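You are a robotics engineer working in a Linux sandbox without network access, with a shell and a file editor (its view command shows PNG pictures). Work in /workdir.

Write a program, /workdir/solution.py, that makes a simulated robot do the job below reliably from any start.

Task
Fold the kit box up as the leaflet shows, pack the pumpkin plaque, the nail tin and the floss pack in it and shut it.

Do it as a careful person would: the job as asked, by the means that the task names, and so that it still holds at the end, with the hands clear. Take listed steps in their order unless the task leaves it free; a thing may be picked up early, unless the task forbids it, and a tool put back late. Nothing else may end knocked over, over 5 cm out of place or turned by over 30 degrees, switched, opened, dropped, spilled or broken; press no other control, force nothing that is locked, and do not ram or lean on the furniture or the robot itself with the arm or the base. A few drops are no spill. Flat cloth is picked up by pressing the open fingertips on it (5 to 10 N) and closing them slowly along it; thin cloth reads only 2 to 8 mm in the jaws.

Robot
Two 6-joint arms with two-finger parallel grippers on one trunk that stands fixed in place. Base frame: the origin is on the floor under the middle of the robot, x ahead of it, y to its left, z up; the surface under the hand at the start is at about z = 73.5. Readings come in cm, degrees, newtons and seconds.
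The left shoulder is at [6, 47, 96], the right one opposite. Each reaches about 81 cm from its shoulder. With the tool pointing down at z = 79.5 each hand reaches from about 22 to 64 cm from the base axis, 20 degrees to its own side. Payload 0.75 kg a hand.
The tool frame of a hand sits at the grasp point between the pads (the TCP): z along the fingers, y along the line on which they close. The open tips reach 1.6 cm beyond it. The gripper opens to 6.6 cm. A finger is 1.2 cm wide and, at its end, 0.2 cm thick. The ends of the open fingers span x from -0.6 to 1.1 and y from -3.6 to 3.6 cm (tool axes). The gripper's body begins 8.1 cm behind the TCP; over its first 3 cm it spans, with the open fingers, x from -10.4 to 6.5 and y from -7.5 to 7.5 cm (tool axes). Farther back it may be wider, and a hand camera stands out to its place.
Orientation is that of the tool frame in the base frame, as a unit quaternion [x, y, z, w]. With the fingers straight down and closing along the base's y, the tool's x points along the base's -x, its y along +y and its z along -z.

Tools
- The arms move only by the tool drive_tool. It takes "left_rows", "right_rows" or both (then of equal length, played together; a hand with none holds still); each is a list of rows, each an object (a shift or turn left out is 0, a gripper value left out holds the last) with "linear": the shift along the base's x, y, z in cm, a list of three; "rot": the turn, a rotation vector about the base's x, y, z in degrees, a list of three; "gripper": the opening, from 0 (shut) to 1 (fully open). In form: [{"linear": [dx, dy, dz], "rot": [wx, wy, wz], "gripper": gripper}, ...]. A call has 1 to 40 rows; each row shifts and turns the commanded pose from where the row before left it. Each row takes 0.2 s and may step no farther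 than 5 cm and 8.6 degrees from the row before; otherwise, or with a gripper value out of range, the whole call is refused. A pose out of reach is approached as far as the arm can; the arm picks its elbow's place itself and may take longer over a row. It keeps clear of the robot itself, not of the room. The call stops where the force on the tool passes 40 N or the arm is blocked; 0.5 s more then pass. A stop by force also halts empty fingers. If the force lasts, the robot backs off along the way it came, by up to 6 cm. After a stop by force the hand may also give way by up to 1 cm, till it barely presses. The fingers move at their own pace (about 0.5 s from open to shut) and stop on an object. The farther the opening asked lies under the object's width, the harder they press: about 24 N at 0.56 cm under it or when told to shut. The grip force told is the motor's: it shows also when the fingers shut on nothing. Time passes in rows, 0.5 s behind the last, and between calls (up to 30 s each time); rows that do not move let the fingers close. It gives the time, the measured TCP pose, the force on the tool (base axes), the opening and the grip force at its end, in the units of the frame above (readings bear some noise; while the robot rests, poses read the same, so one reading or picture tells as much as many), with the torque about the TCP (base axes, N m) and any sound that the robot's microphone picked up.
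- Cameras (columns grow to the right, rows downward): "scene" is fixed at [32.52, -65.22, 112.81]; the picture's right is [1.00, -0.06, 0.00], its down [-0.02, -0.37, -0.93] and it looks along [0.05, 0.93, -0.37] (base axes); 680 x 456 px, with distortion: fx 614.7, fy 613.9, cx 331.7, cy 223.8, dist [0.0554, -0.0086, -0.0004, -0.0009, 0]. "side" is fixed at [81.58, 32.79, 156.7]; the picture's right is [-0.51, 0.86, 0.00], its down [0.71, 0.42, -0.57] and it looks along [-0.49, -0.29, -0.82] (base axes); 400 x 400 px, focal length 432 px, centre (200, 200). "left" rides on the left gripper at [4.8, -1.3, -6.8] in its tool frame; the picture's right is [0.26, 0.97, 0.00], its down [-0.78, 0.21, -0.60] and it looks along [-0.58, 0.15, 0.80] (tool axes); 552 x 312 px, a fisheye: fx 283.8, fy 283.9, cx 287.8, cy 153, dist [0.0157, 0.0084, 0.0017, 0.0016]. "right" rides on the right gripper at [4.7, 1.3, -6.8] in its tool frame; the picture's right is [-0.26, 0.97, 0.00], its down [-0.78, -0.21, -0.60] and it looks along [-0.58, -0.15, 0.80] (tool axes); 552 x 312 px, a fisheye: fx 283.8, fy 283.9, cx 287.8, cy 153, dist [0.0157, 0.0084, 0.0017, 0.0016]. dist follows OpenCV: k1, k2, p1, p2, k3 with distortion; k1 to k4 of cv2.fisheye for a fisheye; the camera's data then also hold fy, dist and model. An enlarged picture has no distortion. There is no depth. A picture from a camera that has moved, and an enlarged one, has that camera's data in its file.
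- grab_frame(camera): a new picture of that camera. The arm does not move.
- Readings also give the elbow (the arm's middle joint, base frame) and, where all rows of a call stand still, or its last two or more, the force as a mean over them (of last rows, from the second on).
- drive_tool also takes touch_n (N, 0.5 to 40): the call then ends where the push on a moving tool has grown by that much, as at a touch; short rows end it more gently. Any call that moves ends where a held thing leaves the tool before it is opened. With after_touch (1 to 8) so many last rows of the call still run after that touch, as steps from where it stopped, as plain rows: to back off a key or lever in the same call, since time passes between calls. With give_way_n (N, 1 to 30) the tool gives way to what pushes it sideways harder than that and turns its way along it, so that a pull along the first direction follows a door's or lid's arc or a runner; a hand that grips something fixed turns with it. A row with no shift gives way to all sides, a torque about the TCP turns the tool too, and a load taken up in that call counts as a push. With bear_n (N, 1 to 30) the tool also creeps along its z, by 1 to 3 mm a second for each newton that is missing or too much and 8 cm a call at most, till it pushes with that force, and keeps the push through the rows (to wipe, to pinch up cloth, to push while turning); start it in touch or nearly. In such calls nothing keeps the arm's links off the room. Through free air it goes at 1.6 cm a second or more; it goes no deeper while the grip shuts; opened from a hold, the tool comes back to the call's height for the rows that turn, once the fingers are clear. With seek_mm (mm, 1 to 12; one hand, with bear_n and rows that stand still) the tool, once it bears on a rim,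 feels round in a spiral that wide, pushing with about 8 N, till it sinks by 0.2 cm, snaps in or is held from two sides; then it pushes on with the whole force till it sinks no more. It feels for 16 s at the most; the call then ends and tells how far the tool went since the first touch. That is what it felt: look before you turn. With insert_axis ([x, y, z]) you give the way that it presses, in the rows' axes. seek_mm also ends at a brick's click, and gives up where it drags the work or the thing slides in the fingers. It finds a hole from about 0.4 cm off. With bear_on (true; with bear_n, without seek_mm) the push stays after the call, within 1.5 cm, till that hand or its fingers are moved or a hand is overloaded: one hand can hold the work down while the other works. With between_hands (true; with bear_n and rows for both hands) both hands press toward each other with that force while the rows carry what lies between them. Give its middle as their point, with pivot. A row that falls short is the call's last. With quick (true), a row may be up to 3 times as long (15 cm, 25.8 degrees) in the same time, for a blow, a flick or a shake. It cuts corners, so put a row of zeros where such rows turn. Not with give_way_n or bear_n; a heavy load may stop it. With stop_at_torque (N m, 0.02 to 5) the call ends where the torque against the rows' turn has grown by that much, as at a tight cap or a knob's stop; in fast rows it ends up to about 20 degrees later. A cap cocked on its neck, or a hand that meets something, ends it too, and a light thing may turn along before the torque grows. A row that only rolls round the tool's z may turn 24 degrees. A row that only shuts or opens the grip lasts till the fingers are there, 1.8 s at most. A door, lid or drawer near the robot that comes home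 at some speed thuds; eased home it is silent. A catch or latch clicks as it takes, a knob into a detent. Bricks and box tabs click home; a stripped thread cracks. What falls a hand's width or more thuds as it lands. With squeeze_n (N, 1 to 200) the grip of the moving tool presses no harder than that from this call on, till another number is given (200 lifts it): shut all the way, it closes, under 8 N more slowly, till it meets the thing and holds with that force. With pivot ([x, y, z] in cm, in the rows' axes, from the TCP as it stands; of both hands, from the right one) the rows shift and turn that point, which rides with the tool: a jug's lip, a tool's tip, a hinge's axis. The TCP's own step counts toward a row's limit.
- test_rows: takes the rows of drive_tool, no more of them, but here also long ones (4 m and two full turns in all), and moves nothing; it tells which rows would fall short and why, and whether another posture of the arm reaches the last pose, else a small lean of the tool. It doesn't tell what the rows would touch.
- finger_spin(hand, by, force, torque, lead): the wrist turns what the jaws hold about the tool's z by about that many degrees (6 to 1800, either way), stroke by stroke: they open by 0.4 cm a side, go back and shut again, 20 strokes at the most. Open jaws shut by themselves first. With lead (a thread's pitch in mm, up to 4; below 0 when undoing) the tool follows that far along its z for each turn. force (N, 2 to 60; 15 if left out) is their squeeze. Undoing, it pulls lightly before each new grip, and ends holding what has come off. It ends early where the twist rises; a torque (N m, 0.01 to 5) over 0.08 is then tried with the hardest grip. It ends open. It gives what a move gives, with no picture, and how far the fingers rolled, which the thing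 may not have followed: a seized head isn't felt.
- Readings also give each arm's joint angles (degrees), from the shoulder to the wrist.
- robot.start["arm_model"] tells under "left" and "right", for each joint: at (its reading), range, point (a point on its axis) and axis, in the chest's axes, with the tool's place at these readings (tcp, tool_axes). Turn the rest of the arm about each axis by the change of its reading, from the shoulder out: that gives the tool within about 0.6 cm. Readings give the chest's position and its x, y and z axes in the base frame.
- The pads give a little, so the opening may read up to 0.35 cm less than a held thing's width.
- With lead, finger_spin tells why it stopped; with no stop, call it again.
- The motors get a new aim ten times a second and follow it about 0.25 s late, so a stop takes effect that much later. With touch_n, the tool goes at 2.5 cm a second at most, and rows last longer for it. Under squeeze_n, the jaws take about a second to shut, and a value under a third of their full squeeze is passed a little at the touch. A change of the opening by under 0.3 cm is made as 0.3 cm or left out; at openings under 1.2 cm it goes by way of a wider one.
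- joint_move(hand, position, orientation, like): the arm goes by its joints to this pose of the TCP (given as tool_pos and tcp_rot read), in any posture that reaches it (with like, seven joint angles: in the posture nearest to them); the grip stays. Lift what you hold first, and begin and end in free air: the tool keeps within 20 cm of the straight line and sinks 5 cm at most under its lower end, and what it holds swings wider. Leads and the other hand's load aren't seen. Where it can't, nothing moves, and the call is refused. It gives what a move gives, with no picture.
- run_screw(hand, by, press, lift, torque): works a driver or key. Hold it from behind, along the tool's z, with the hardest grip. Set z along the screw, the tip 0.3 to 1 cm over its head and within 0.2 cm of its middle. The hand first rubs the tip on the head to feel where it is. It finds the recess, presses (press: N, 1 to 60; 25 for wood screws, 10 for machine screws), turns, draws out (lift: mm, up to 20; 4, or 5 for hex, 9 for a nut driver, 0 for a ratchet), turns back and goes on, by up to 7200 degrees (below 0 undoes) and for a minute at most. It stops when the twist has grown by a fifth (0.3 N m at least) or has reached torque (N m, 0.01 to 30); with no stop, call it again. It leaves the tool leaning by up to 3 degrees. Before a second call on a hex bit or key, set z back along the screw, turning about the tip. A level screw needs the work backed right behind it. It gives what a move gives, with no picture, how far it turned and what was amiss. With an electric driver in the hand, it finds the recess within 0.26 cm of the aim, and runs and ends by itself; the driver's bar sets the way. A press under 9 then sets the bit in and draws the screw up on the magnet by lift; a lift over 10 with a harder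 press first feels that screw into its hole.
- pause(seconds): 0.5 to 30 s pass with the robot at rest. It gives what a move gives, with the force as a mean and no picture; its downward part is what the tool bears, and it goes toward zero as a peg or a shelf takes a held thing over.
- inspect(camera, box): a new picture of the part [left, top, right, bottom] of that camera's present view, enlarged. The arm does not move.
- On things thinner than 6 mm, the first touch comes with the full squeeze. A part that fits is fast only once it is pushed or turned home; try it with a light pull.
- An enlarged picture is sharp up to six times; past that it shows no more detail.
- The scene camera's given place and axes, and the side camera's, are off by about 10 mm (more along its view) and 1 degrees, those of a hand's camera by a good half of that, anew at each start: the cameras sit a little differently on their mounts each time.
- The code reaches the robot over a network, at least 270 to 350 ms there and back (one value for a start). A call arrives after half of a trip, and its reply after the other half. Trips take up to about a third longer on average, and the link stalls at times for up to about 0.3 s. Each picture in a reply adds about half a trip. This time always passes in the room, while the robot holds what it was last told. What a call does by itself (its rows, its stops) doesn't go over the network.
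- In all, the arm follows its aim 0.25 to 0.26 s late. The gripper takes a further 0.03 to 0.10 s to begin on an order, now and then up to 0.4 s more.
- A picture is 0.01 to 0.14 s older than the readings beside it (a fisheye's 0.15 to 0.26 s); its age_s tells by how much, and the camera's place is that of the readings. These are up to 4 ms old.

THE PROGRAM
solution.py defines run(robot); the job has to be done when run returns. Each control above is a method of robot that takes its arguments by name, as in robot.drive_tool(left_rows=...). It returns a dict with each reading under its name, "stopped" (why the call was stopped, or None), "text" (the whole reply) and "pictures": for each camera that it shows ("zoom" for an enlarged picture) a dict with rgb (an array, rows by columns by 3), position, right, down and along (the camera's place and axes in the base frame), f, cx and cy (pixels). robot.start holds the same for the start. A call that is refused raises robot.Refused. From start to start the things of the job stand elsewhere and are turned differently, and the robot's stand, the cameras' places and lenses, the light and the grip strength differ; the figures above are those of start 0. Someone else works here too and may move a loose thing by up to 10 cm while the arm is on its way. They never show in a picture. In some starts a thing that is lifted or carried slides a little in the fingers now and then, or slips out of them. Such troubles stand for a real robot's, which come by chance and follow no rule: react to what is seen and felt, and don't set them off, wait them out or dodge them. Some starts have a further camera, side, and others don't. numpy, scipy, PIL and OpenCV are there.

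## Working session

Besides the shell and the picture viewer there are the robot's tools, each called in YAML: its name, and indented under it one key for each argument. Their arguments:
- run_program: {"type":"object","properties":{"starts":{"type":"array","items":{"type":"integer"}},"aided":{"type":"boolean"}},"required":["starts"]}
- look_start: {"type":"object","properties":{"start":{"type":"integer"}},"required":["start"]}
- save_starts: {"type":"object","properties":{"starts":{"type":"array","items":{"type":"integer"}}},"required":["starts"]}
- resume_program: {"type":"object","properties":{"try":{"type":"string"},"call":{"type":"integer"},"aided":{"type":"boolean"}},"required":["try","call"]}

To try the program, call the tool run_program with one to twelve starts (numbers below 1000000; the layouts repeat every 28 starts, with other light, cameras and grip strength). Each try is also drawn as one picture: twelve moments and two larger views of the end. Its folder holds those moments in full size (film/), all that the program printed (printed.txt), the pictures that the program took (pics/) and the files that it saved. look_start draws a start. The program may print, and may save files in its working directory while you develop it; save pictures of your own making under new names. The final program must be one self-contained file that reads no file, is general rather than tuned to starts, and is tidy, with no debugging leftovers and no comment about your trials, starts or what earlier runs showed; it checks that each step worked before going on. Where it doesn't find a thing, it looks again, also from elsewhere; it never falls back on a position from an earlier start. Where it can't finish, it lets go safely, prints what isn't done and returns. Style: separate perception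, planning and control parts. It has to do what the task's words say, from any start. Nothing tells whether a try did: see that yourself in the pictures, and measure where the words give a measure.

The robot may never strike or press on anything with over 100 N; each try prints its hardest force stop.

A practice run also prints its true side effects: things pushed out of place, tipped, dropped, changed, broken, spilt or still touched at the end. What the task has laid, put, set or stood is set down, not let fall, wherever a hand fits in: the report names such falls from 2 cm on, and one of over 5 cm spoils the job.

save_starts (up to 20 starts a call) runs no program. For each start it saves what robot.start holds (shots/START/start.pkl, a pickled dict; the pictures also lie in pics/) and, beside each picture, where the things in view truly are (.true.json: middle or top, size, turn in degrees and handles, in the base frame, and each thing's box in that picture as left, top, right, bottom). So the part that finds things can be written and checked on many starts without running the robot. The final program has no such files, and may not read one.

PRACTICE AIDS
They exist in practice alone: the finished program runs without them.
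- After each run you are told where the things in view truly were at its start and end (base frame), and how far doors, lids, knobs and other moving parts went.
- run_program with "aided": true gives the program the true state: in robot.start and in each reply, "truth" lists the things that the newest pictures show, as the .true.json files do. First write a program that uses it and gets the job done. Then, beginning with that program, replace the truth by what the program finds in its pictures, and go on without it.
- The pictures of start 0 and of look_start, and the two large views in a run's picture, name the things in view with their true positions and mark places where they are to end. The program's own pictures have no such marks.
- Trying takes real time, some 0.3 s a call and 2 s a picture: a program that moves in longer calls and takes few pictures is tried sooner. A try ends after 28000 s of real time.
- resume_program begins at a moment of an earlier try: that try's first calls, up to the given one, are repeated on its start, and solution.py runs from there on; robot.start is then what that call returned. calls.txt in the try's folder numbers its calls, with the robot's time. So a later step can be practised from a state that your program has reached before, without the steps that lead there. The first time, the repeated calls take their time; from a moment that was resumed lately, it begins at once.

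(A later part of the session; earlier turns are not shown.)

```bash
cd /workdir && cat src/k_job.py
```

```text
class Job:
    """The steps of the job. Each looks at what it has achieved, and is tried again until its aim is met."""

    def __init__(self, robot):
        link = Link(robot)
        self.arms = {side: Arm(link, side) for side in SIGN}
        self.planner = Planner(self.arms)
        self.crew = Crew(link, self.arms, self.planner)
        self.lookout = Lookout(self.crew)
        self.locked, self.packed, self.shut = False, [], False

    @property
    def angles(self):
        return self.lookout.angles

    def attempt(self, action, *arguments):
        """Gives the action's result, or None once the hands are clear again if it went wrong."""
        self.lookout.fresh.clear()
        try:
            return action(*arguments)
        except Trouble:
            self.crew.withdraw()

    def observe(self, ranges, side='left'):
        try:
            self.lookout.observe(ranges, side)
        except Trouble:
            self.crew.withdraw()
            self.lookout.observe(ranges, side)

    def around(self, hinges, below, above):
        return {name: (max(self.angles[name] - below, -45 if name in EARS else -10), self.angles[name] + above) for name in hinges}

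    def check(self, hinge):
        """Look at a hinge that may have moved, unless nothing has touched the box since the last look at it."""
        if (self.angles[hinge] > 20 or hinge in EARS) and hinge not in self.lookout.fresh:
            self.observe({**self.around(self.loose_side(hinge), 26, 10), **self.around([hinge], 48, 12)})

    def loose_side(self, hinge):
        return [PANELS[hinge].parent] if hinge in EARS and not self.locked else []

    def make_room(self, needs, wishes=(), berth=0, enough=0.7):
        """Move the box to where the hands can do what is needed, and it keeps so wide a berth of the items.

        If it has to be moved, the wishes are met too as far as they can be.
        """
        demands, wishes = Demands(needs, berth), Demands(wishes or needs)
        for _ in range(5):
            fitness = self.planner.fitness(self.lookout.box, demands)
            if fitness > enough:
                return
            move = self.planner.moving(self.lookout.box, self.angles, demands, wishes)
            helps = move.fitness > fitness + 0.4 and self.planner.margins('left', [move.stroke], np.eye(4)) > -0.3
            fitness = move.fitness if helps else fitness
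            if fitness < -0.7 and not berth and self.clear_way(demands, wishes, fitness):
                continue
            if not helps:
                break
            self.attempt(self.crew.perform, move.stroke, np.eye(4))
            self.lookout.box = move.way[-1]
            self.observe({})
        if self.planner.fitness(self.lookout.box, demands) < -2.5 and not berth:
            raise Trouble('there is no room to work on the box')

    def clear_way(self, demands, wishes, fitness):
        """Put aside the items that keep the box from a fitter place; gives whether there were any."""
        bare = self.planner.without_items()
        move = bare.moving(self.lookout.box, self.angles, demands, wishes)
        claimed = bare.claimed(move, self.angles, demands)
        covered = KDTree(apply(self.lookout.box, border_points(self.angles))[:, :2])
        items = [item for item, pose in self.planner.items.items() if move.fitness > fitness + 0.8
                 and claimed.query(pose[:2, 3])[0] < ITEM_RADIUS < covered.query(pose[:2, 3])[0]]
        for item in items:
            self.attempt(self.haul, item, self.planner.relay(item, self.lookout.box, claimed))
        return bool(items)

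    def choose(self, side, strokes):
        return self.planner.best(side, strokes, self.lookout.box)

    def sight_box(self):
        """The box's pose as each hand sees it."""
        self.observe({}, 'right')
        right = self.lookout.box
        self.observe({})
        return {'left': self.lookout.box, 'right': right}

    def strokes_for(self, hinge, **angles):
        return [folding_stroke(hinge, {**self.angles, **angles}, flip, ITEM_HEIGHT * bool(self.packed)) for flip in FLIPS]

    def coming_strokes(self, hinge):
        kin = next((group for group in (SIDES, EARS) if hinge in group), [hinge])
        return [('left', self.strokes_for(name, **{name: angle}))
                for name in kin for angle in (0, 45, 70) if angle > self.angles[name] - 22]

    def bend(self, hinge, wanted, least, tries=12):
        """Fold a hinge stroke by stroke till it stays at the wanted angle, or gains no more beyond the least one."""
        self.check(hinge)
        for _ in range(tries):
            before = self.angles[hinge]
            if before >= wanted:
                return
            self.make_room([('left', self.strokes_for(hinge))], wishes=self.coming_strokes(hinge))
            stroke = self.choose('left', self.strokes_for(hinge))
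            self.attempt(self.crew.perform, stroke, self.lookout.box)
            ranges = self.around(self.loose_side(hinge), 26, 10)
            ranges[hinge] = (before - 16 if before > 6 else before - 8, max(before, stroke.outcome, 18) + 22)
            self.angles[hinge] = stroke.outcome
            self.observe(ranges)
            if least <= self.angles[hinge] < before + 2:
                return
        if self.angles[hinge] < least:
            raise Trouble(f'the {hinge} does not stay folded')

    def front_needs(self):
        creased = {**self.angles, 'front': 32, 'inner': 45} if self.angles['front'] < 22 else self.angles
        needs = [('left', [pinning()]), ('left', [pushing_inner_wall()]),
                 ('right', [raising_front(creased, flip) for flip in FLIPS])]
        return needs + [('right', [creasing_front(self.angles, flip) for flip in FLIPS])] * (creased is not self.angles)

    def work_front(self, action):
        needs = self.front_needs()
        self.make_room(needs, enough=1.0)
        boxes = self.sight_box()
        return self.attempt(action, self.choose(*needs[-1]), boxes)

    def lock_front(self):
        for tries_left in (3, 2, 1, 0):
            if self.angles['front'] >= 22:
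                break
            if not tries_left:
                raise Trouble('the front wall does not take its crease')
            self.work_front(self.crew.crease_front)
            self.angles.update(front=32, inner=45)
            self.observe({'front': (0, 56), 'inner': (10, 66)})
        if self.work_front(self.crew.lock_front):
            self.angles.update(front=90, top=90, inner=90, **dict.fromkeys(SIDES + FRONT_EARS, 90))
            self.observe(self.around(['front'], 60, 4))
            self.locked = self.angles['front'] > 82
        if self.locked:
            self.angles['front'] = 90
            self.lookout.fixed.update(['front', 'top', 'inner'], SIDES, FRONT_EARS)
        else:
            self.angles.update(front=45, top=0, inner=55)
            self.observe({'front': (0, 94), 'inner': (20, 140)})

    def fold_tray(self):
        for side in sorted(SIDES, key=lambda side: -self.planner.margins('left', self.strokes_for(side), self.lookout.box).max()):
            self.bend(side, 80, 70)
        self.bend('inner', 23, 16)
        for _ in range(4):
            for ear in EARS:
                side = PANELS[ear].parent
                self.bend(side, 66 if has_folded_ear(side, self.angles) else 78, 50, 3)
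                self.bend(ear, 55, 50)
            for ear in FRONT_EARS:
                self.bend(ear, 86, 78)
            for side in SIDES:
                self.bend(side, 80, 60, 3)
            self.lock_front()
            if self.locked:
                return
        raise Trouble('the front wall does not lock')

    def tuck_back_ears(self):
        """An ear that leans out over the back wall keeps it from rising."""
        for ear in BACK_EARS:
            self.bend(ear, 86, 80)

    def fold_lid(self):
        for wanted, least in ((30, 30), (89, 85)):
            for wing in WINGS:
                self.bend(wing, wanted, least)
        self.bend('flap', 52, 44)

    def ready_lid(self):
        """Folding one part may push another one back: go over them all till none needs a stroke."""
        for _ in range(3):
            self.fold_lid()
            if self.lookout.fresh.issuperset(WINGS):
                return

    def pack(self, item):
        for _ in range(12):
            if room_inside(item, inv(self.lookout.box) @ self.planner.items[item]) < -2:
                self.make_room([('left', setting_down(item))], wishes=[('left', setting_down(other)) for other in ITEMS], berth=8)
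            set_down = self.attempt(self.haul, item, self.planner.haul(item, self.lookout.box))
            pose = inv(self.lookout.box) @ self.planner.items[item]
            if set_down and room_inside(item, pose) > 0 and norm((pose - item.slot)[:2, 3]) < 0.9:
                self.packed.append(item)
                del self.planner.items[item]
                return
        raise Trouble(f'the {item.name} does not get into the box')

    def haul(self, item, haul):
        """Carry an item, if it still lies where the haul was planned for; gives whether it was set down."""
        slot = inv(self.lookout.box) @ haul.goal
        if room_inside(item, slot) > -2:
            self.observe({}, haul.side)
            haul = haul._replace(goal=self.lookout.box @ slot)
        if self.lookout.confirm(item, haul):
            source = self.planner.items[item]
            set_down = self.attempt(self.crew.carry, haul, source)
            self.planner.items[item] = self.lookout.search(item, *(haul.goal, source)[::1 if set_down else -1])
            return set_down

    def lid_needs(self, back, lid):
        return [('left', [lowering_lid(back, lid, flip) for flip in FLIPS]),
                ('right', [guiding_flap(self.angles['flap'], flip) for flip in FLIPS])]

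    def lift_lid(self):
        self.tuck_back_ears()
        lifting = ('left', [lifting_lid(wing, self.angles, flip, tilt) for wing in WINGS for flip in FLIPS for tilt in (38, 24, 50)])
        (lowering, guiding), lid = self.lid_needs(30, 0), self.angles['lid']
        self.make_room([lifting, guiding], wishes=[lifting, lowering, guiding], enough=1.0)
        boxes = self.sight_box()
        self.attempt(self.crew.lift_lid, self.choose(*lifting), self.choose(*guiding), boxes)
        self.angles.update(back=30, lid=max(lid, 0))
        self.observe({'back': (0, 70), 'lid': (min(lid, -4), max(lid, 0) + 32)})

    def lower_lid(self):
        lowering, guiding = self.lid_needs(self.angles['back'], self.angles['lid'])
        if self.angles['back'] + self.angles['lid'] < 70:
            self.make_room([lowering, guiding])
        boxes = self.sight_box()
        self.attempt(self.crew.shut_lid, self.choose(*lowering), self.choose(*guiding), boxes)
        self.angles.update(back=90, lid=90)
        self.observe({'back': (20, 94), 'lid': (-45, 98)})
        if self.angles['back'] > 75:
            self.angles['back'] = 88
            self.observe({'lid': (40, 98)})
            self.shut = self.angles['lid'] > 85

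    def shut_lid(self):
        for _ in range(8):
            back, lid = self.angles['back'], self.angles['lid']
            (self.lower_lid if back > 14 and back + lid > 22 and lid > -16 else self.lift_lid)()
            if self.shut:
                return
        raise Trouble('the lid does not stay shut')

    def set_up(self):
        for arm in self.arms.values():
            arm.resync()
        self.lookout.set_up()

    def work(self):
        if not self.locked:
            self.fold_tray()
        self.tuck_back_ears()
        self.fold_lid()
        self.tuck_back_ears()
        for item in ITEMS:
            if item not in self.packed:
                self.pack(item)
        self.ready_lid()
        self.shut_lid()

    def left_undone(self):
        return (['folding the box'] * (not self.locked) + [f'packing the {item.name}' for item in ITEMS
                                                           if item not in self.packed] + ['shutting it'] * (not self.shut))


def run(robot):
    job = Job(robot)
    try:
        job.set_up()
        job.work()
    except Trouble as trouble:
        job.crew.withdraw()
        print(f'Stopped: {trouble}. Not done: {", ".join(job.left_undone())}.')
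    for side in SIGN:
        job.attempt(job.crew.park, side)
```

```bash
cd /workdir && cat src/i_crew.py src/h_ctrl.py
```

```text
# ---------------------------------------------------------------- strokes carried out
def land(arm, stroke):
    arm.move(*stroke.entry, rest=1, squeeze=200)
    arm.trim()
    first = stroke.work[0]
    arm.bear(first._replace(push=0 * Z), first._replace(push=first.push / 2), speed=0.6)


def catch_edge(arm, crease, lean, press):
    """Rock the hand till its outer finger just touches the table, and take the flat card's edge with it."""
    def rock(by, tries, opening, force, done, rest=0):
        for n in range(1, tries + 1):
            arm.bear(crease.step(lean + n * by, opening, None, force), rest=rest)
            if done(arm.torque_about(crease.step(0, arm.opening()).at) @ crease.frame[:3, 1]):
                break
        return lean + n * by

    lean = rock(-0.6, 10, OPEN, 0.7 * press, lambda load: load > 0.4, rest=1) + 0.5
    lean = rock(0.3, 4, OPEN, press, lambda load: load < 0.2)
    arm.bear(crease.step(lean, 6.3, 5.2, press), rest=5, squeeze=4)
    lean = rock(-0.4, 6, 6.3, press, lambda load: load > 0.5) + 2.5
    arm.bear(crease.step(lean, 6.3, None, press), spin=1)
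    arm.bear(crease.step(lean, 6.3, None, press), rest=3, squeeze=12)


def roll_up(arm, stroke):
    crease, press = stroke.tool, norm(stroke.work[0].push)
    if stroke.kind == 'scoop':
        catch_edge(arm, crease, -1.2, press)
    else:
        arm.bear(stroke.work[0])
        arm.bear(crease.step(0, 6.0, 5.2, press), rest=4, squeeze=12)
    for lean in (5, 14, 24, 35, 46) if stroke.kind == 'scoop' else (14, 30, 46):
        arm.bear(crease.step(lean, arm.opening(), arm.opening() - 0.7, press), spin=2.5)
    arm.move(*crease.unwinding(46, arm.opening()))


def press_through(arm, stroke):
    pace = {'speed': 1.0, 'spin': 4.0} if stroke.kind == 'slide' else {}
    arm.bear(stroke.work[0])
    for n in range(1, len(stroke.work), 7):
        arm.bear(*stroke.work[n:n + 7], rest=1, **pace)
    arm.move(*stroke.back)


def lead(arm, stroke):
    arm.trim()
    arm.move(*stroke.entry, rest=1, speed=1.5)
    arm.move(stroke.work[0], rest=4, squeeze=15)
    if arm.opening() > 1:
        raise Trouble('the card was not grasped by its faces')
    arm.move(*stroke.work, rest=1, speed=1.5, spin=4.5)
    arm.move(*stroke.back)


class Crew:
    """Both arms. floor is the height over which a hand is clear of the box."""

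    def __init__(self, link, arms, planner):
        self.link, self.arms, self.planner = link, arms, planner
        self.floor, self.parked = TABLE + 7.5, set()

    def travel(self, side, pose, opening=OPEN, beside=False, **options):
        """Take a hand to a pose; the other one gets out of the way first unless it is to work beside it."""
        if not beside:
            self.park(*set(SIGN) - {side})
        self.parked.discard(side)
        self.arms[side].follow(self.planner.route(side, pose, self.floor), opening, **options)

    def park(self, side):
        if side not in self.parked:
            self.travel(side, frame(downward(), (27, -42 * SIGN[side], TABLE + TALLEST + 2)), beside=True)
            self.parked.add(side)

    def enter(self, side, stroke, base, beside=False):
        self.travel(side, base @ stroke.entry[0].pose, stroke.opening, beside)
        self.arms[side].base = base
        return self.arms[side]

    def withdraw(self):
        """After a mishap: let go, back out along the fingers and find the arms' bearings again."""
        for side in set(SIGN) - self.parked:
            arm = self.arms[side]
            arm.base = np.eye(4)
            for way in (-arm.pose()[:3, 2], Z, Z):
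                try:
                    arm.restart(arm.told_pose())
                    arm.move(Step(shifted(arm.aim(), 0.2 * way), OPEN if arm.opening() > 0.15 else None), rest=3)
                    arm.move(Step(shifted(arm.aim(), np.clip(self.floor - lowest_point(arm.aim()), 1, 9) * way)), rest=1)
                    arm.resync()
                    break
                except Trouble:
                    continue

    def perform(self, stroke, base):
        """A stroke of the left hand alone."""
        arm = self.enter('left', stroke, base)
        if stroke.kind == 'lead':
            return lead(arm, stroke)
        land(arm, stroke)
        (press_through if stroke.tool is None else roll_up)(arm, stroke)

    def begin_front(self, stroke, boxes):
        """The left hand pins the box while the right one does this stroke's work."""
        pin = pinning()
        left = self.enter('left', pin, boxes['left'])
        land(left, pin)
        left.bear(*pin.work)
        right = self.enter('right', stroke, boxes['right'], beside=True)
        right.move(*stroke.entry, rest=1, squeeze=200)
        right.trim()
        right.move(*stroke.work, speed=0.8, rest=1)
        return left, right

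    def crease_front(self, creasing, boxes):
        left, right = self.begin_front(creasing, boxes)
        right.move(*creasing.back)
        left.move(*pinning().back, *pinning().entry[:1])

    def lock_front(self, raising, boxes):
        """Gives whether the tabs were heard to click."""
        clicks, pushing = self.link.clicks, pushing_inner_wall()
        left, right = self.begin_front(raising, boxes)
        left.move(*pinning().back, *pushing.entry, rest=1)
        left.trim()
        for step, holds in zip(pushing.work, RIDGE_HOLDS):
            left.move(step, speed=0.6, rest=1)
            if self.link.clicks > clicks or left.lag(step)[1] > 2:
                break
            for hold in holds:
                right.bear(on_ridge(raising.tool, *hold), rest=2)
        left.move(*pushing.back[:2])
        if self.link.clicks > clicks:
            right.bear(on_ridge(raising.tool, 5.3, 26, 3), rest=2)
        left.move(*pushing.back[2:])
        right.move(*raising.back)
        return self.link.clicks > clicks

    def hold_ridge(self, guiding, boxes):
        right = self.enter('right', guiding, boxes['right'])
        right.trim()
        right.move(*guiding.work, speed=0.8, rest=1, squeeze=200)
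        return right

    def lift_lid(self, lifting, guiding, boxes):
        right = self.hold_ridge(guiding, boxes)
        left = self.enter('left', lifting, boxes['left'], beside=True)
        self.floor = TABLE + 24
        lead(left, lifting)
        right.move(*guiding.back)

    def shut_lid(self, lowering, guiding, boxes):
        right = self.hold_ridge(guiding, boxes)
        self.floor = TABLE + 24
        left = self.enter('left', lowering, boxes['left'], beside=True)
        left.move(*lowering.entry, rest=1, squeeze=200)
        left.trim()
        left.move(*lowering.tool.before, speed=1.0, rest=1)
        right.move(*guiding.tool.before[:4], speed=1.0, rest=1)
        right.move(*guiding.tool.before[4:], speed=0.6, rest=1)
        self.link.drive({left: lowering.tool.lowering, right: guiding.tool.lowering})
        right.move(*guiding.tool.after[:3], speed=1.0)
        left.move(*lowering.tool.after, speed=0.6, rest=1)
        right.move(*guiding.tool.after[3:], speed=0.6, rest=2)
        left.move(*lowering.back)
        right.move(*guiding.back)

    def carry(self, haul, source):
        """Take an item from its pose to the haul's goal; gives whether it got there. One found on its edge is laid flat."""
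        arm, width = self.arms[haul.side], haul.grasp.width
        source, goal = source @ haul.grasp.pose, haul.goal @ haul.grasp.pose

        def holds():
            return arm.opening() > width - 1.3

        def lower(pose, opening=None):
            arm.move(Step(shifted(pose, 2.2 * Z), opening), rest=1, speed=1.5)
            arm.trim()
            arm.move(Step(pose), speed=0.5, rest=1, touch_n=14)

        def set_down(pose):
            arm.follow(self.planner.route(haul.side, shifted(pose, 6.3 * Z), TABLE + 6.7), None, carrying=True)
            if not holds():
                raise Trouble('the item slipped out')
            lower(pose)
            arm.move(Step(pose, arm.opening() + 0.9), rest=3)
            arm.move(Step(shifted(pose, ABOVE * Z)), speed=1.5)

        self.travel(haul.side, shifted(source, ABOVE * Z))
        lower(source, min(width + 1.8, OPEN))
        arm.move(Step(source, 0), rest=5, squeeze=10)
        if abs(arm.opening() - ITEM_HEIGHT) < 0.4:
            stroke = self.planner.without_items().best(haul.side, [toppling(source, way) for way in FLIPS], np.eye(4))
            return arm.move(*stroke.entry, *stroke.work, *stroke.back, speed=0.6, spin=3)
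        if not holds():
            raise Trouble('the item was not grasped')
        try:
            set_down(goal)
        except Trouble:
            if holds() and lowest_point(arm.pose()) > TABLE + 1.8:
                set_down(source)
            raise
        return True


# ================================================================ control
class Trouble(Exception):
    """A step did not go as planned."""


class Link:
    """The robot, with its newest readings and the number of clicks heard."""

    def __init__(self, robot):
        self.robot, self.readings, self.clicks = robot, robot.start, 0

    def call(self, tool, **arguments):
        try:
            self.readings = getattr(self.robot, tool)(**arguments)
        except self.robot.Refused as refusal:
            raise Trouble(f'{tool} was refused: {refusal}') from None
        self.clicks += self.readings['text'].count('click')
        return self.readings

    def drive(self, ways, carrying=False, **options):
        """Drive each arm through its way, a row for each step; gives the number of rows that were done."""
        reply = self.call('drive_tool', **{arm.side + '_rows': list(map(arm.row, way)) for arm, way in ways.items()},
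                          **options)
        stop = reply['stopped'] or next((reply[key] for key in reply if 'out of reach' in key), None)
        if not stop:
            return max(map(len, ways.values()))
        for arm in ways:
            arm.restart(arm.told_pose())
        let_go = re.search(r'row (\d+).*held thing', str(stop))
        if let_go and not carrying:
            return max(int(let_go[1]) - 1, 1)
        raise Trouble(f'a move fell short: {stop}')


class Arm:
    """Drives one hand to true poses, making up for calibration, sag, friction and the joints' softness.

    Steps are given in the frame 'base'.
    """
    STIFFNESS = np.array([0.75, 5, 4, 1, 2, 0.5])
    FRICTION = np.array([0.02, 0.75, 0.38, 0.1, 0.2, 0.1])

    def __init__(self, link, side):
        self.link, self.side, self.base, self.squeeze = link, side, np.eye(4), 200
        self.view = View(link.robot.start['pictures'][side])
        self.calibration = Calibration(side, inv(self.told_pose()) @ self.view.told)
        self.restart(self.told_pose())

    def reading(self, name):
        return np.array(self.link.readings[f'{self.side}_{name}'], float)

    def told_pose(self):
        return frame(Rotation.from_quat(self.reading('tcp_rot')).as_matrix(), self.reading('tool_pos')) @ ENDS

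    def pose(self):
        return self.calibration.hand(joint_angles(self.side, self.told_pose()))

    def aim(self):
        return self.calibration.hand(self.q)

    def lag(self, step):
        """How far the hand is from a step's place, in the axes of base."""
        return (step.pose - inv(self.base) @ self.pose())[:3, 3]

    def opening(self):
        return float(self.reading('grip_width'))

    def force(self):
        """The force that the world exerts on the hand."""
        return self.reading('mean force' if f'{self.side}_mean force' in self.link.readings else 'ft_force')

    def torque_about(self, point):
        """The world's torque on the hand (N m, in the axes of base) about a point given in the hand's frame."""
        lever = self.told_pose()[:3, :3] @ (-ENDS[:3, 3] - point) / 100
        return (self.reading('ft_torque') + np.cross(lever, self.reading('ft_force'))) @ self.base[:3, :3]

    def look(self, margin=5):
        picture = self.link.robot.grab_frame(camera=self.side)['pictures'][self.side]
        self.view = self.calibration.place_camera(View(picture, self.opening()), margin)
        self.view.balance()
        return self.view

    def restart(self, sent):
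        """Go on from where the hand is, with this as the pose that the motors were last given."""
        self.sent, self.q = sent, joint_angles(self.side, self.told_pose())
        self.drag, self.strain, self.push, self.excess = np.zeros(6), np.zeros(6), np.zeros(3), 0.0

    def command(self, q):
        friction = self.FRICTION * self.drag * np.interp(norm(self.push), (0, 10), (1, 0.45))
        q = q - sag(q, 1.22, 0.42) - (0, 0, 0, 0, 0.08, 0) + friction + self.strain
        return links(self.side, within_ranges(self.side, q))[2]

    def resync(self):
        """In free air: give the motors an absolute pose, so that their aim is known exactly."""
        self.restart(self.sent)
        tcp = self.command(self.q) @ inv(ENDS)
        self.link.call('joint_move', hand=self.side, position=tcp[:3, 3].tolist(),
                       orientation=Rotation.from_matrix(tcp[:3, :3]).as_quat().tolist(),
                       like=self.reading('joint angles').tolist())
        self.sent = tcp @ ENDS

    def trim(self):
        """In free air: take what is left of the tracking error into the next rows."""
        self.sent, self.excess = self.command(joint_angles(self.side, self.told_pose())), 0.0

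    def row(self, step):
        q, push = self.calibration.readings(self.base @ step.pose), self.base[:3, :3] @ step.push
        axes, points, hand = links(self.side, q)
        strain = np.sum(axes * np.cross(apply(hand, step.at) - points, push), 1) / 100 / self.STIFFNESS
        self.drag = np.clip(self.drag + (q - self.q + 0.3 * (strain - self.strain)) / 0.06, -1, 1)
        self.q, self.strain, self.push = q, strain, push
        before, after = self.sent @ inv(ENDS), self.command(q) @ inv(ENDS)
        shift, swing = (after - before)[:3, 3], rotvec(after[:3, :3] @ before[:3, :3].T)
        share = 1 / max(norm(shift) / 4.9, norm(swing) / 8.5, 1)
        self.sent = frame(turn(swing, share) @ before[:3, :3], before[:3, 3] + share * shift) @ ENDS
        row = {'linear': (share * shift).tolist(), 'rot': (share * swing).tolist()}
        return row if step.opening is None else {**row, 'gripper': float(np.clip(step.opening / OPEN, 0, 1))}

    def move(self, *steps, speed=2.5, spin=6.0, rest=0, squeeze=None, **options):
        """Go straight through the steps (speed in cm and spin in degrees a row), then rest for so many rows."""
        way, start, push = [], inv(self.base) @ self.aim(), self.push @ self.base[:3, :3]
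        for step in steps:
            swing = rotvec(step.pose[:3, :3] @ start[:3, :3].T)
            first, last = apply(start, step.at), apply(step.pose, step.at)
            joints = np.ptp(self.calibration.readings(self.base @ np.array([start, step.pose])), axis=0).max()
            count = int(np.ceil(max(norm(last - first) / speed, norm(swing) / spin, min(joints, 90) / (1.5 * spin),
                                    norm(step.push - push) / 8, 0.5) - 0.01))
            for part in np.arange(1, count + 1) / count:
                axes = turn(swing, part) @ start[:3, :3]
                pose = frame(axes, first + part * (last - first) - axes @ step.at)
                way.append(step._replace(pose=pose, push=push + part * (step.push - push)))
            start, push = step.pose, step.push
        way += way[-1:] * rest
        if squeeze not in (None, self.squeeze):
            self.squeeze = options['squeeze_n'] = squeeze
        while way:
            way = way[self.link.drive({self: way[:40]}, **options):]

    def bear(self, *steps, **options):
        """Move while pressing down; what the force then reads beyond the push is eased in later steps."""
        self.move(*[step._replace(push=step.push + self.excess * Z) for step in steps], **options)
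        self.excess = np.clip(self.excess + 0.6 * (self.force() + steps[-1].push)[2], -7, 7)

    def follow(self, route, opening, **options):
        """Go along a route in free air; the fingers take the opening once the hand has risen."""
        self.base = np.eye(4)
        risen = min(np.argmax(lowest_point(np.array(route)) > TABLE + 6), len(route) - 2)
        self.move(*[Step(pose, opening if n > risen else None) for n, pose in enumerate(route)],
                  speed=3.2, spin=7, rest=1, **options)
```

```bash
cd /workdir && cat src/g_plan.py src/b_robot.py src/a_geom.py
```

```text
# ---------------------------------------------------------------- routes, viewpoints and places
# What a place of the box must allow: for each need (a side and strokes) one of its strokes, and so much room from
# the items' middles.
Demands = namedtuple('Demands', 'needs berth', defaults=(0,))
# A stroke (base frame) that moves the box, the poses by which the box goes, and the fitness of the last one.
Move = namedtuple('Move', 'stroke way fitness')


def lowest_point(poses):
    balls = hand_balls(OPEN)
    return (apply(poses[..., None, :, :], balls[:, :3])[..., 2] - balls[:, 3]).min(-1)


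def bulk_of(boxes):
    """The block that the open box fills."""
    return boxes @ frame(origin=(0, 11.9, 5.4)), np.array([8.0, 19.9, 5.4])


def cheapest_ways(start, toll):
    """On a grid with a toll for each cell: the cost of getting to each cell, and a function that gives the way."""
    moves = grid(*[(-1, 0, 1)] * 3)
    lengths, cost = norm(moves, axis=-1), np.full(toll.shape, 1e6)
    cost[start] = 0
    for _ in range(sum(toll.shape)):
        cost = np.minimum(cost, ndimage.grey_erosion(cost, structure=-lengths, mode='constant', cval=1e6) + toll)

    def way_to(goal):
        way = [goal]
        while way[-1] != start:
            around = np.clip(way[-1] + moves.reshape(-1, 3).astype(int), 0, np.array(toll.shape) - 1)
            total = cost[tuple(around.T)] + np.where(np.all(around == way[-1], 1), np.inf, lengths.ravel())
            way.append(tuple(around[total.argmin()]))
        return way[::-1]

    return cost, way_to


class Planner:
    """Plans for the arms as they stand, among the room's obstacles and the items on the table."""
    PLACES = (24, 50, 1.5), (0, 36, 2), (-40, 85, 8)
    TOLLS = (-3, 0, 0.5, 1, 1.5), (900, 70, 14, 2, 0)
    SPOTS = np.array([spot for spot in itertools.product(range(24, 59, 2), range(-12, 31, 2), range(0, 360, 30))
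                      if sum(spot[:2]) > 24])
    ATTITUDES = np.array([downward(yaw) @ turn(Y, pitch) @ turn(X, roll)
                          for yaw in range(0, 360, 30) for pitch in (0, 20, 38) for roll in (-20, 0, 20)])

    def __init__(self, arms):
        self.arms, self.room, self.items = arms, Room(), {}

    def blocks(self, besides=None):
        return [(pose, item.half) for item, pose in self.items.items() if item is not besides]

    def distance(self, points, blocks=None):
        blocks = self.blocks() if blocks is None else blocks
        return np.min([self.room.distance(points)] + [block_distance(*block, points) for block in blocks], 0)

    def margin(self, side, poses, opening=OPEN, least_bend=20, blocks=None):
        """The least room that an arm has to spare on the way through these poses (the last axis of poses)."""
        q, balls = self.arms[side].calibration.readings(poses), hand_balls(opening)
        clearance = self.distance(apply(poses[..., None, :, :], balls[:, :3]), blocks) - balls[:, 3]
        wraps = np.any(np.abs(np.diff(q, axis=-2)) > 180, (-1, -2))
        return np.minimum(leeway(side, q, least_bend), clearance.min(-1)).min(-1) - 20 * wraps

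    def route(self, side, goal, floor):
        """Poses by which the hand rises over the floor's height, swings over by its joints and comes down."""
        calibration, routes = self.arms[side].calibration, []
        ends = calibration.readings(np.array([self.arms[side].aim(), goal]))

        def raised(q, height, by_shoulder):
            poses = calibration.hand(q)
            rise = np.maximum(height - lowest_point(poses), 0)[:, None]
            if by_shoulder:
                return q - np.degrees(rise / norm((poses[:, :3, 3] - shoulder(side))[:, :2], axis=1)[:, None]) * np.eye(6)[1]
            q = calibration.readings(shifted(poses, rise * Z))
            return q + np.maximum(25 - q[:, 2:3], 0) * (0, -0.5, 1, 0, -0.5, 0)

        for height, by_shoulder in itertools.product(np.linspace(floor, max(floor, TABLE + TALLEST + 2), 4), (False, True)):
            slopes = [raised(ends, level, by_shoulder) for level in (height - 12, height - 8, height - 4)]
            across = raised(np.linspace(*raised(ends, height, by_shoulder), 11), height, by_shoulder)
            q = np.vstack([[pair[0] for pair in slopes], across, [pair[1] for pair in slopes[::-1]], ends[1:]])
            way = calibration.hand(q[np.r_[np.abs(np.diff(q, axis=0)).max(1) > 0.1, True]])
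            room = self.margin(side, way[1:-1], least_bend=0) if len(way) > 2 else 1
            routes.append((min(room, 0.5) - 0.005 * height - 0.1 * by_shoulder, [*way[:-1], goal]))
        return max(routes, key=lambda route: route[0])[1]

    # ------------------------------------------------------------ where to look from
    def viewpoint(self, side, target, axes, distance):
        """The hand's poses with these axes from which its camera sees the target so far away, clear of the fingers."""
        ahead = apply(self.arms[side].calibration.lens, distance * unit(np.array([0, -0.15, 1])))
        return frame(axes, target - axes @ ahead)

    def nearest_clear(self, side, pose):
        """This pose, drawn toward the free air in front of the shoulder as far as is needed."""
        free = np.array([31, -30 * SIGN[side], TABLE + TALLEST + 3])
        poses = shifted(pose, np.linspace(0, 1, 30)[:, None] * (free - pose[:3, 3]))
        return poses[np.minimum(self.margin(side, poses[:, None], least_bend=10), 1).argmax()]

    def outlook(self, side, target, distance, floor, taken, doubt):
        """A pose to look at the target from, apart from the views taken; doubt rates a view that might be had."""
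        arm = self.arms[side]
        poses = np.vstack([self.viewpoint(side, target, self.ATTITUDES, distance + more) for more in (0, 7)])
        cameras = poses @ arm.calibration.lens
        lacks = [0.5 - self.margin(side, poses[:, None], least_bend=12), floor - lowest_point(poses)]
        lacks += [1 - norm((cameras - view.camera)[:, :3, 3], axis=1) / 14 for view in taken]
        cost = 30 * np.maximum(lacks, 0).sum(0) + np.abs(arm.calibration.readings(poses) - arm.q).max(1) / 150
        cost[len(self.ATTITUDES):] += 1
        return poses[min(np.argsort(cost)[:45], key=lambda n: cost[n] + doubt(arm.view.seen_from(cameras[n])))]

    # ------------------------------------------------------------ where to have the box
    def margins(self, side, strokes, boxes):
        boxes = boxes[..., None, :, :]
        return np.array([np.minimum(self.margin(side, boxes @ stroke.poses(), stroke.opening),
                                    self.distance(apply(boxes, stroke.sweep)).min(-1, initial=9) + 0.4) for stroke in strokes])

    def best(self, side, strokes, box):
        return strokes[self.margins(side, strokes, box).argmax()]

    def clearance(self, boxes, angles):
        """The room round the box at these poses."""
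        return self.distance(apply(boxes[..., None, :, :], border_points(angles)[::5])).min(-1)

    def fitness(self, boxes, demands):
        """The least margin with which the demands are met at these poses of the box."""
        margins = [self.margins(side, strokes, boxes).max(0) for side, strokes in demands.needs]
        if demands.berth:
            margins += [block_distance(*bulk_of(boxes), pose[:3, 3]) - demands.berth + 2 for pose in self.items.values()]
        return np.min(margins, 0)

    def moving(self, box, angles, demands, wishes):
        """The move by which the left hand takes the box to a fit place.

        The box is led by a standing panel, a side rather than a wing, or else slid without turning.
        """
        handles = SIDES + WINGS if angles['back'] + angles['lid'] < 10 else SIDES
        grips = [(hauling, face_grasp(name, angles, flip, tilt), 1.5 * (name in WINGS)) for name in handles
                 if 48 < angles[name] < 110 for flip in FLIPS for tilt in (0, -25, 25)]
        grips += [(sliding, frame(downward(yaw), (0, 1.5, FLOOR)), 1) for yaw in (0, 90, 180, 270)]
        places = grid(*[now + step * np.arange(min((low - now) // step, 0), max((high - now) // step, 0) + 1)
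                        for now, (low, high, step) in zip(place_of(box), self.PLACES)])
        boxes, plans = lying(places, BOX_LEVEL), []
        start = np.unravel_index(norm(places - place_of(box), axis=-1).argmin(), places.shape[:3])
        fitness, tight = self.fitness(boxes, demands), np.interp(self.clearance(boxes, angles), *self.TOLLS)
        worth = np.minimum(fitness, 2.2) + 0.1 * np.minimum(fitness, 6) + 0.5 * np.clip(self.fitness(boxes, wishes), -3, 2)
        escape = cheapest_ways(start, tight)[0][tight < tight.min() + 15].min()
        for kind, grip, dislike in grips:
            short = np.interp(self.margin('left', (boxes @ grip)[..., None, :, :]), (-5, 0, 0.7), (1000, 28, 0))
            turning = (kind is sliding) * np.abs(places[..., 2] - places[start][2])
            cost, way_to = cheapest_ways(start, tight + short + 100 * turning)
            cost = np.maximum(cost - escape, tight)
            merit = worth - 0.03 * cost - 0.07 * short[start] - 0.5 * grip[2, 2] - 0.02 * norm(grip[:2, 3]) - dislike
            goal = np.unravel_index(merit.argmax(), merit.shape)
            plans.append((merit[goal], kind, grip, way_to(goal)))
        _, kind, grip, way = max(plans, key=lambda plan: plan[0])
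        poses = boxes[tuple(np.transpose(way))]
        return Move(kind(list(poses @ grip)), poses, fitness[way[-1]])

    def without_items(self):
        planner = copy.copy(self)
        planner.items = {}
        return planner

    def claimed(self, move, angles, demands):
        """Points (x, y) that the box passes in this move, and that the hands come down near after it."""
        points, balls = [apply(move.way[:, None], border_points(angles)[::5]).reshape(-1, 3)], hand_balls(OPEN)
        for side, strokes in demands.needs:
            centres = apply((move.way[-1] @ self.best(side, strokes, move.way[-1]).poses())[:, None], balls[:, :3])
            points.append(centres[centres[..., 2] - balls[:, 3] < ITEM_TOP + 1])
        return KDTree(np.vstack(points)[:, :2])

    # ------------------------------------------------------------ how to get an item to its slot
    def grasp_margin(self, side, grasp, poses, blocks):
        hands = np.stack([shifted(poses, ABOVE * Z), poses], -3) @ grasp.pose
        return np.minimum(self.margin(side, hands, grasp.width + 1.2, blocks=blocks), 2.5)

    def deliveries(self, item, poses, box, blocks):
        """The hauls that would take the item from these poses straight to its slot."""
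        return [Haul(np.minimum(self.grasp_margin(side, grasp, poses, blocks), self.grasp_margin(side, grasp, goal, [])),
                     side, grasp, goal)
                for side in SIGN for grasp in grasps(item, (0, 180), [0]) for goal in box @ item.slot @ frame(turn(Z, [0, 180]))]

    def relay(self, item, box, claimed=None):
        """The haul to a spot on the table from which the item can be packed, or that is clear of the claimed points."""
        source, spots, around = self.items[item], lying(self.SPOTS, ITEM_TOP), self.blocks(item) + [bulk_of(box)]
        if claimed is None:
            worth = np.max([haul.margin for haul in self.deliveries(item, spots, box, around)], 0)
        else:
            worth = claimed.query(self.SPOTS[:, :2])[0] - ITEM_RADIUS
        worth = np.minimum(worth, self.distance(apply(spots[:, None], item.top - Z), around).min(1) - 1)
        worth = np.minimum(worth, 2.5) - 0.01 * norm((spots - source)[:, :3, 3], axis=1)
        takes = [(self.grasp_margin(side, grasp, source, around) - 0.02 * heading(np.abs(grasp.pose[:2, 2]).sum(), 1)
                  - 0.3 * (grasp.width > 2 * item.half[1] + 0.1), side, grasp)
                 for side in SIGN for grasp in grasps(item, item.grips, (0, -15, 15, -28, 28, -40, 40))]
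        relays = []
        for margin, side, grasp in sorted(takes, key=lambda take: -take[0])[:6]:
            margins = np.minimum(worth, self.grasp_margin(side, grasp, spots, around))
            relays.append(Haul(min(margin, margins.max()), side, grasp, spots[margins.argmax()]))
        return max(relays, key=lambda haul: haul.margin)

    def haul(self, item, box):
        """The item's next move: into its slot if a hand can do that, else to a spot from which one can."""
        inside = room_inside(item, inv(box) @ self.items[item]) > -2
        blocks = self.blocks(item) + [bulk_of(box)] * (not inside)
        direct = max(self.deliveries(item, self.items[item], box, blocks), key=lambda haul: haul.margin)
        return direct if direct.margin > 0.2 or inside else max(direct, self.relay(item, box), key=lambda haul: haul.margin)


# ---------------------------------------------------------------- the arms
# A hand's pose is that of the frame between the fingers' ends, with the tool's axes.
SIGN = {'left': -1, 'right': 1}
UPPER_ARM, UPPER_BEND, FOREARM, WRIST_TO_TCP = 30.59, 11.23, 30.0, 20.0
BEAM_EDGE, BEAM_TOP, BEAM_BOTTOM, FOOT_RADIUS = 17.0, 82.5, 77.5, 11.0
ENDS = frame(origin=(0.36, 0, 1.41))
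OPEN = 6.6


def shoulder(side):
    return np.array([6.0, -47.0 * SIGN[side], 96.0])


def links(side, q):
    """Axes of the six joints, a point on each, and the hand's pose."""
    s, top, q = SIGN[side], shoulder(side), np.moveaxis(q, -1, 0)
    swing = turn(Z, s * q[0])
    forearm = swing @ turn(Y, q[1] + q[2])
    rolled = forearm @ turn(Z, s * q[3])
    hand = rolled @ turn(Y, q[4]) @ turn(Z, s * q[5])
    elbow = top + (swing @ turn(Y, q[1] + UPPER_BEND))[..., 2] * UPPER_ARM
    wrist = elbow + forearm[..., 2] * FOREARM
    axes = [s * Z, swing[..., 1], swing[..., 1], s * forearm[..., 2], rolled[..., 1], s * hand[..., 2]]
    return axes, [top, top, elbow, wrist, wrist, wrist], frame(hand, wrist + hand[..., 2] * WRIST_TO_TCP) @ ENDS


def joint_angles(side, hand):
    """The joints for a pose of the hand; beyond reach, those of the stretched arm."""
    s = SIGN[side]
    x, y, z = np.moveaxis(apply(hand @ inv(ENDS), -WRIST_TO_TCP * Z) - shoulder(side), -1, 0)
    span, swing, slant = np.sqrt(x * x + y * y + z * z), heading(y, x), heading(np.hypot(x, y), z)
    rise, drop = (np.degrees(np.arccos(np.clip((a * a + span * span - b * b) / (2 * a * span), -1, 1)))
                  for a, b in ((UPPER_ARM, FOREARM), (FOREARM, UPPER_ARM)))
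    rest = turn(Y, -slant - drop) @ turn(Z, -swing) @ hand[..., :3, :3]
    roll, spin = heading(rest[..., 1, 2], rest[..., 0, 2]), heading(rest[..., 2, 1], -rest[..., 2, 0])
    bend = np.degrees(np.arccos(np.clip(rest[..., 2, 2], -1, 1)))
    return np.stack([s * swing, slant - rise - UPPER_BEND, rise + drop + UPPER_BEND, s * roll, bend, s * spin], -1)


def within_ranges(side, q):
    """These joint angles, brought within their ranges by tilting the hand about its end."""
    low, high = np.array([(-173, -102, 14, -173, -103, -173), (173, 68.8, 176, 173, 124.5, 173)])
    goal = links(side, q)[2][:3, 3]
    for _ in range(4 * np.any((q < low) | (q > high))):
        q = np.clip(q, low, high)
        axes, points, hand = links(side, q)
        levers = np.cross(axes, hand[:3, 3] - points) * ((q > low) & (q < high))[:, None]
        q = q + np.degrees(levers @ np.linalg.solve(levers.T @ levers + 20 * np.eye(3), goal - hand[:3, 3]))
    return np.clip(q, low, high)


def sag(q, shoulder_give, elbow_give):
    """How far the arm's weight bends its joints, from what they give with the arm stretched out."""
    forearm = sin(q[..., 1] + q[..., 2])
    whole = (UPPER_ARM * sin(q[..., 1] + UPPER_BEND) + FOREARM * forearm) / 50
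    return np.stack([shoulder_give * whole, elbow_give * forearm], -1) @ np.eye(6)[1:3]


def downward(yaw=0.0, lean=0.0, toward=0.0):
    """The hand's axes: fingers down and closing along y turned by yaw, then leant, the wrist toward that heading."""
    return turn(turn(Z, toward)[..., 1], lean) @ turn(Z, yaw) @ np.diag([-1.0, 1, -1])


def both_sides(balls):
    return np.array([(x, s * y, z, radius) for x, y, z, radius in balls for s in ((-1, 1) if y else (1,))])


def hand_balls(opening):
    """Balls (x, y, z, radius) that hold the hand's outermost parts."""
    y = opening / 2
    return both_sides([(0, y + 0.2, -0.4, 0.4), (0, y + 0.8, -2, 0.8), (-0.3, y + 1.4, -4.5, 1.4),
                       (-0.4, y + 2.1, -8, 2.2), (0, 5.8, -11.4, 2.0), (-8.8, 0, -12, 2.6), (4.6, 0.7, -9.4, 2.2),
                       (0, 0, -15, 4.2), (0, 0, -21.4, 4.5)])


GUARDED_BALLS = both_sides([(-0.2, 3.2, -2.7, 2.5), (-0.2, 3.3, -7.0, 3.8), (-0.3, 4.3, -10.3, 4.3),
                            (-9.4, 1.1, -12.1, 3.2), (-6.0, 0, -13.0, 3.0), (4.6, 1.1, -9.4, 2.4), (2.9, 0, -13.2, 3.4)])


def leeway(side, q, least_bend):
    """How far the arm is from its joints' ends, its singular poses and the room it keeps round the robot; about in cm."""
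    centres = apply(links(side, q)[2][..., None, :, :], GUARDED_BALLS[:, :3])
    ahead, above = centres[..., 0] - BEAM_EDGE, centres[..., 2] - BEAM_TOP
    beam = np.hypot(np.maximum(ahead, 0), np.maximum(above, 0)) + np.minimum(np.maximum(ahead, above), 0)
    foot = norm((centres - shoulder(side))[..., :2], axis=-1) - FOOT_RADIUS
    joints = np.minimum(q - (-170, -100, 26, -160, least_bend, -170), (170, 68, 172, 160, 122, 170) - q) / 4
    return np.minimum(joints.min(-1), (np.minimum(beam, foot) - GUARDED_BALLS[:, 3]).min(-1) - 0.6)


def finger_hull(sign, opening):
    depth = np.linspace(0, 8.5, 7)[:, None]
    edges = [((-0.5, 0, 0), (-0.36, 0.06, -1)), ((0.5, 0, 0), (0.25, 0.06, -1)),
             ((-0.5, 0.2, 0), (-0.36, 0.5, -1)), ((0.5, 0.2, 0), (0.25, 0.5, -1))]
    return (np.vstack([start + depth * way for start, way in edges]) + Y * opening / 2) * (1, sign, 1)


def finger_outline():
    """Points on the open fingers' outline near their ends, as the hand's camera sees it, and its direction there."""
    depth, across = np.linspace(0.3, 2.5, 8)[:, None], np.linspace(-0.3, 0.3, 4)[:, None]
    far, near = np.array([-0.35, 0.095, -1]), np.array([0.197, 0.45, -1])
    points = np.vstack([depth * far - 0.485 * X, across * X, depth * near + (0.485, 0.2, 0)]) + 3.26 * Y
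    ways = np.vstack([0 * depth - far, 0 * across + X, 0 * depth + near])
    return np.vstack([points, points * (1, -1, 1)]), np.vstack([ways, ways * (-1, 1, -1)])
"""Fold the kit box up, pack the pumpkin plaque, the nail tin and the floss pack in it, and shut it.

Lengths are in cm, angles in degrees, forces in N. The parts, in order: geometry, perception, planning,
control, and the job that ties them together.
"""
import copy
import itertools
import re
from collections import namedtuple

import cv2
import numpy as np
from numpy.linalg import inv, norm
from scipy import ndimage
from scipy.spatial import KDTree
from scipy.spatial.transform import Rotation

# ================================================================ geometry
X, Y, Z = np.eye(3)
TABLE = 73.5


def cos(degrees):
    return np.cos(np.radians(degrees))


def sin(degrees):
    return np.sin(np.radians(degrees))


def heading(y, x):
    return np.degrees(np.arctan2(y, x))


def unit(vectors):
    return vectors / (norm(vectors, axis=-1, keepdims=True) + 1e-12)


def turn(axis, degrees):
    vectors = np.asarray(axis, float) * np.radians(degrees)[..., None]
    return Rotation.from_rotvec(vectors.reshape(-1, 3)).as_matrix().reshape(vectors.shape + (3,))


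def rotvec(matrix):
    return Rotation.from_matrix(matrix).as_rotvec(degrees=True)


def frame(rotation=np.eye(3), origin=(0, 0, 0)):
    pose = np.zeros(np.broadcast_shapes(rotation.shape[:-2], np.shape(origin)[:-1]) + (4, 4))
    pose[..., :3, :3], pose[..., :3, 3], pose[..., 3, 3] = rotation, origin, 1
    return pose


def apply(pose, points):
    return np.einsum('...ij,...j->...i', pose[..., :3, :3], np.asarray(points, float)) + pose[..., :3, 3]


def twist(six):
    """The frame given by a shift and a rotation vector."""
    return frame(turn(six[3:], 1.0), six[:3])


def untwist(pose):
    return np.r_[pose[:3, 3], rotvec(pose[:3, :3])]


def about(point, axis, degrees):
    rotation = turn(axis, degrees)
    return frame(rotation, point - rotation @ point)


def shifted(pose, shift):
    return frame(origin=shift) @ pose


def lying(place, height=TABLE):
    """The level frame at a place (x, y, yaw)."""
    x, y, yaw = np.moveaxis(np.asarray(place, float), -1, 0)
    return frame(turn(Z, yaw), np.stack([x, y, 0 * x + height], -1))


def place_of(pose):
    return np.array([pose[0, 3], pose[1, 3], heading(pose[1, 0], pose[0, 0])])


def grid(*ranges):
    return np.stack(np.meshgrid(*ranges, indexing='ij'), -1).astype(float)


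def block_distance(pose, half, points):
    """Signed distance of the points from a cuboid of these half sizes that hangs from the origin of a frame."""
    beyond = np.abs(apply(inv(pose), points) + half[2] * Z) - half
    return norm(np.maximum(beyond, 0), axis=-1) + np.minimum(beyond.max(-1), 0)
```

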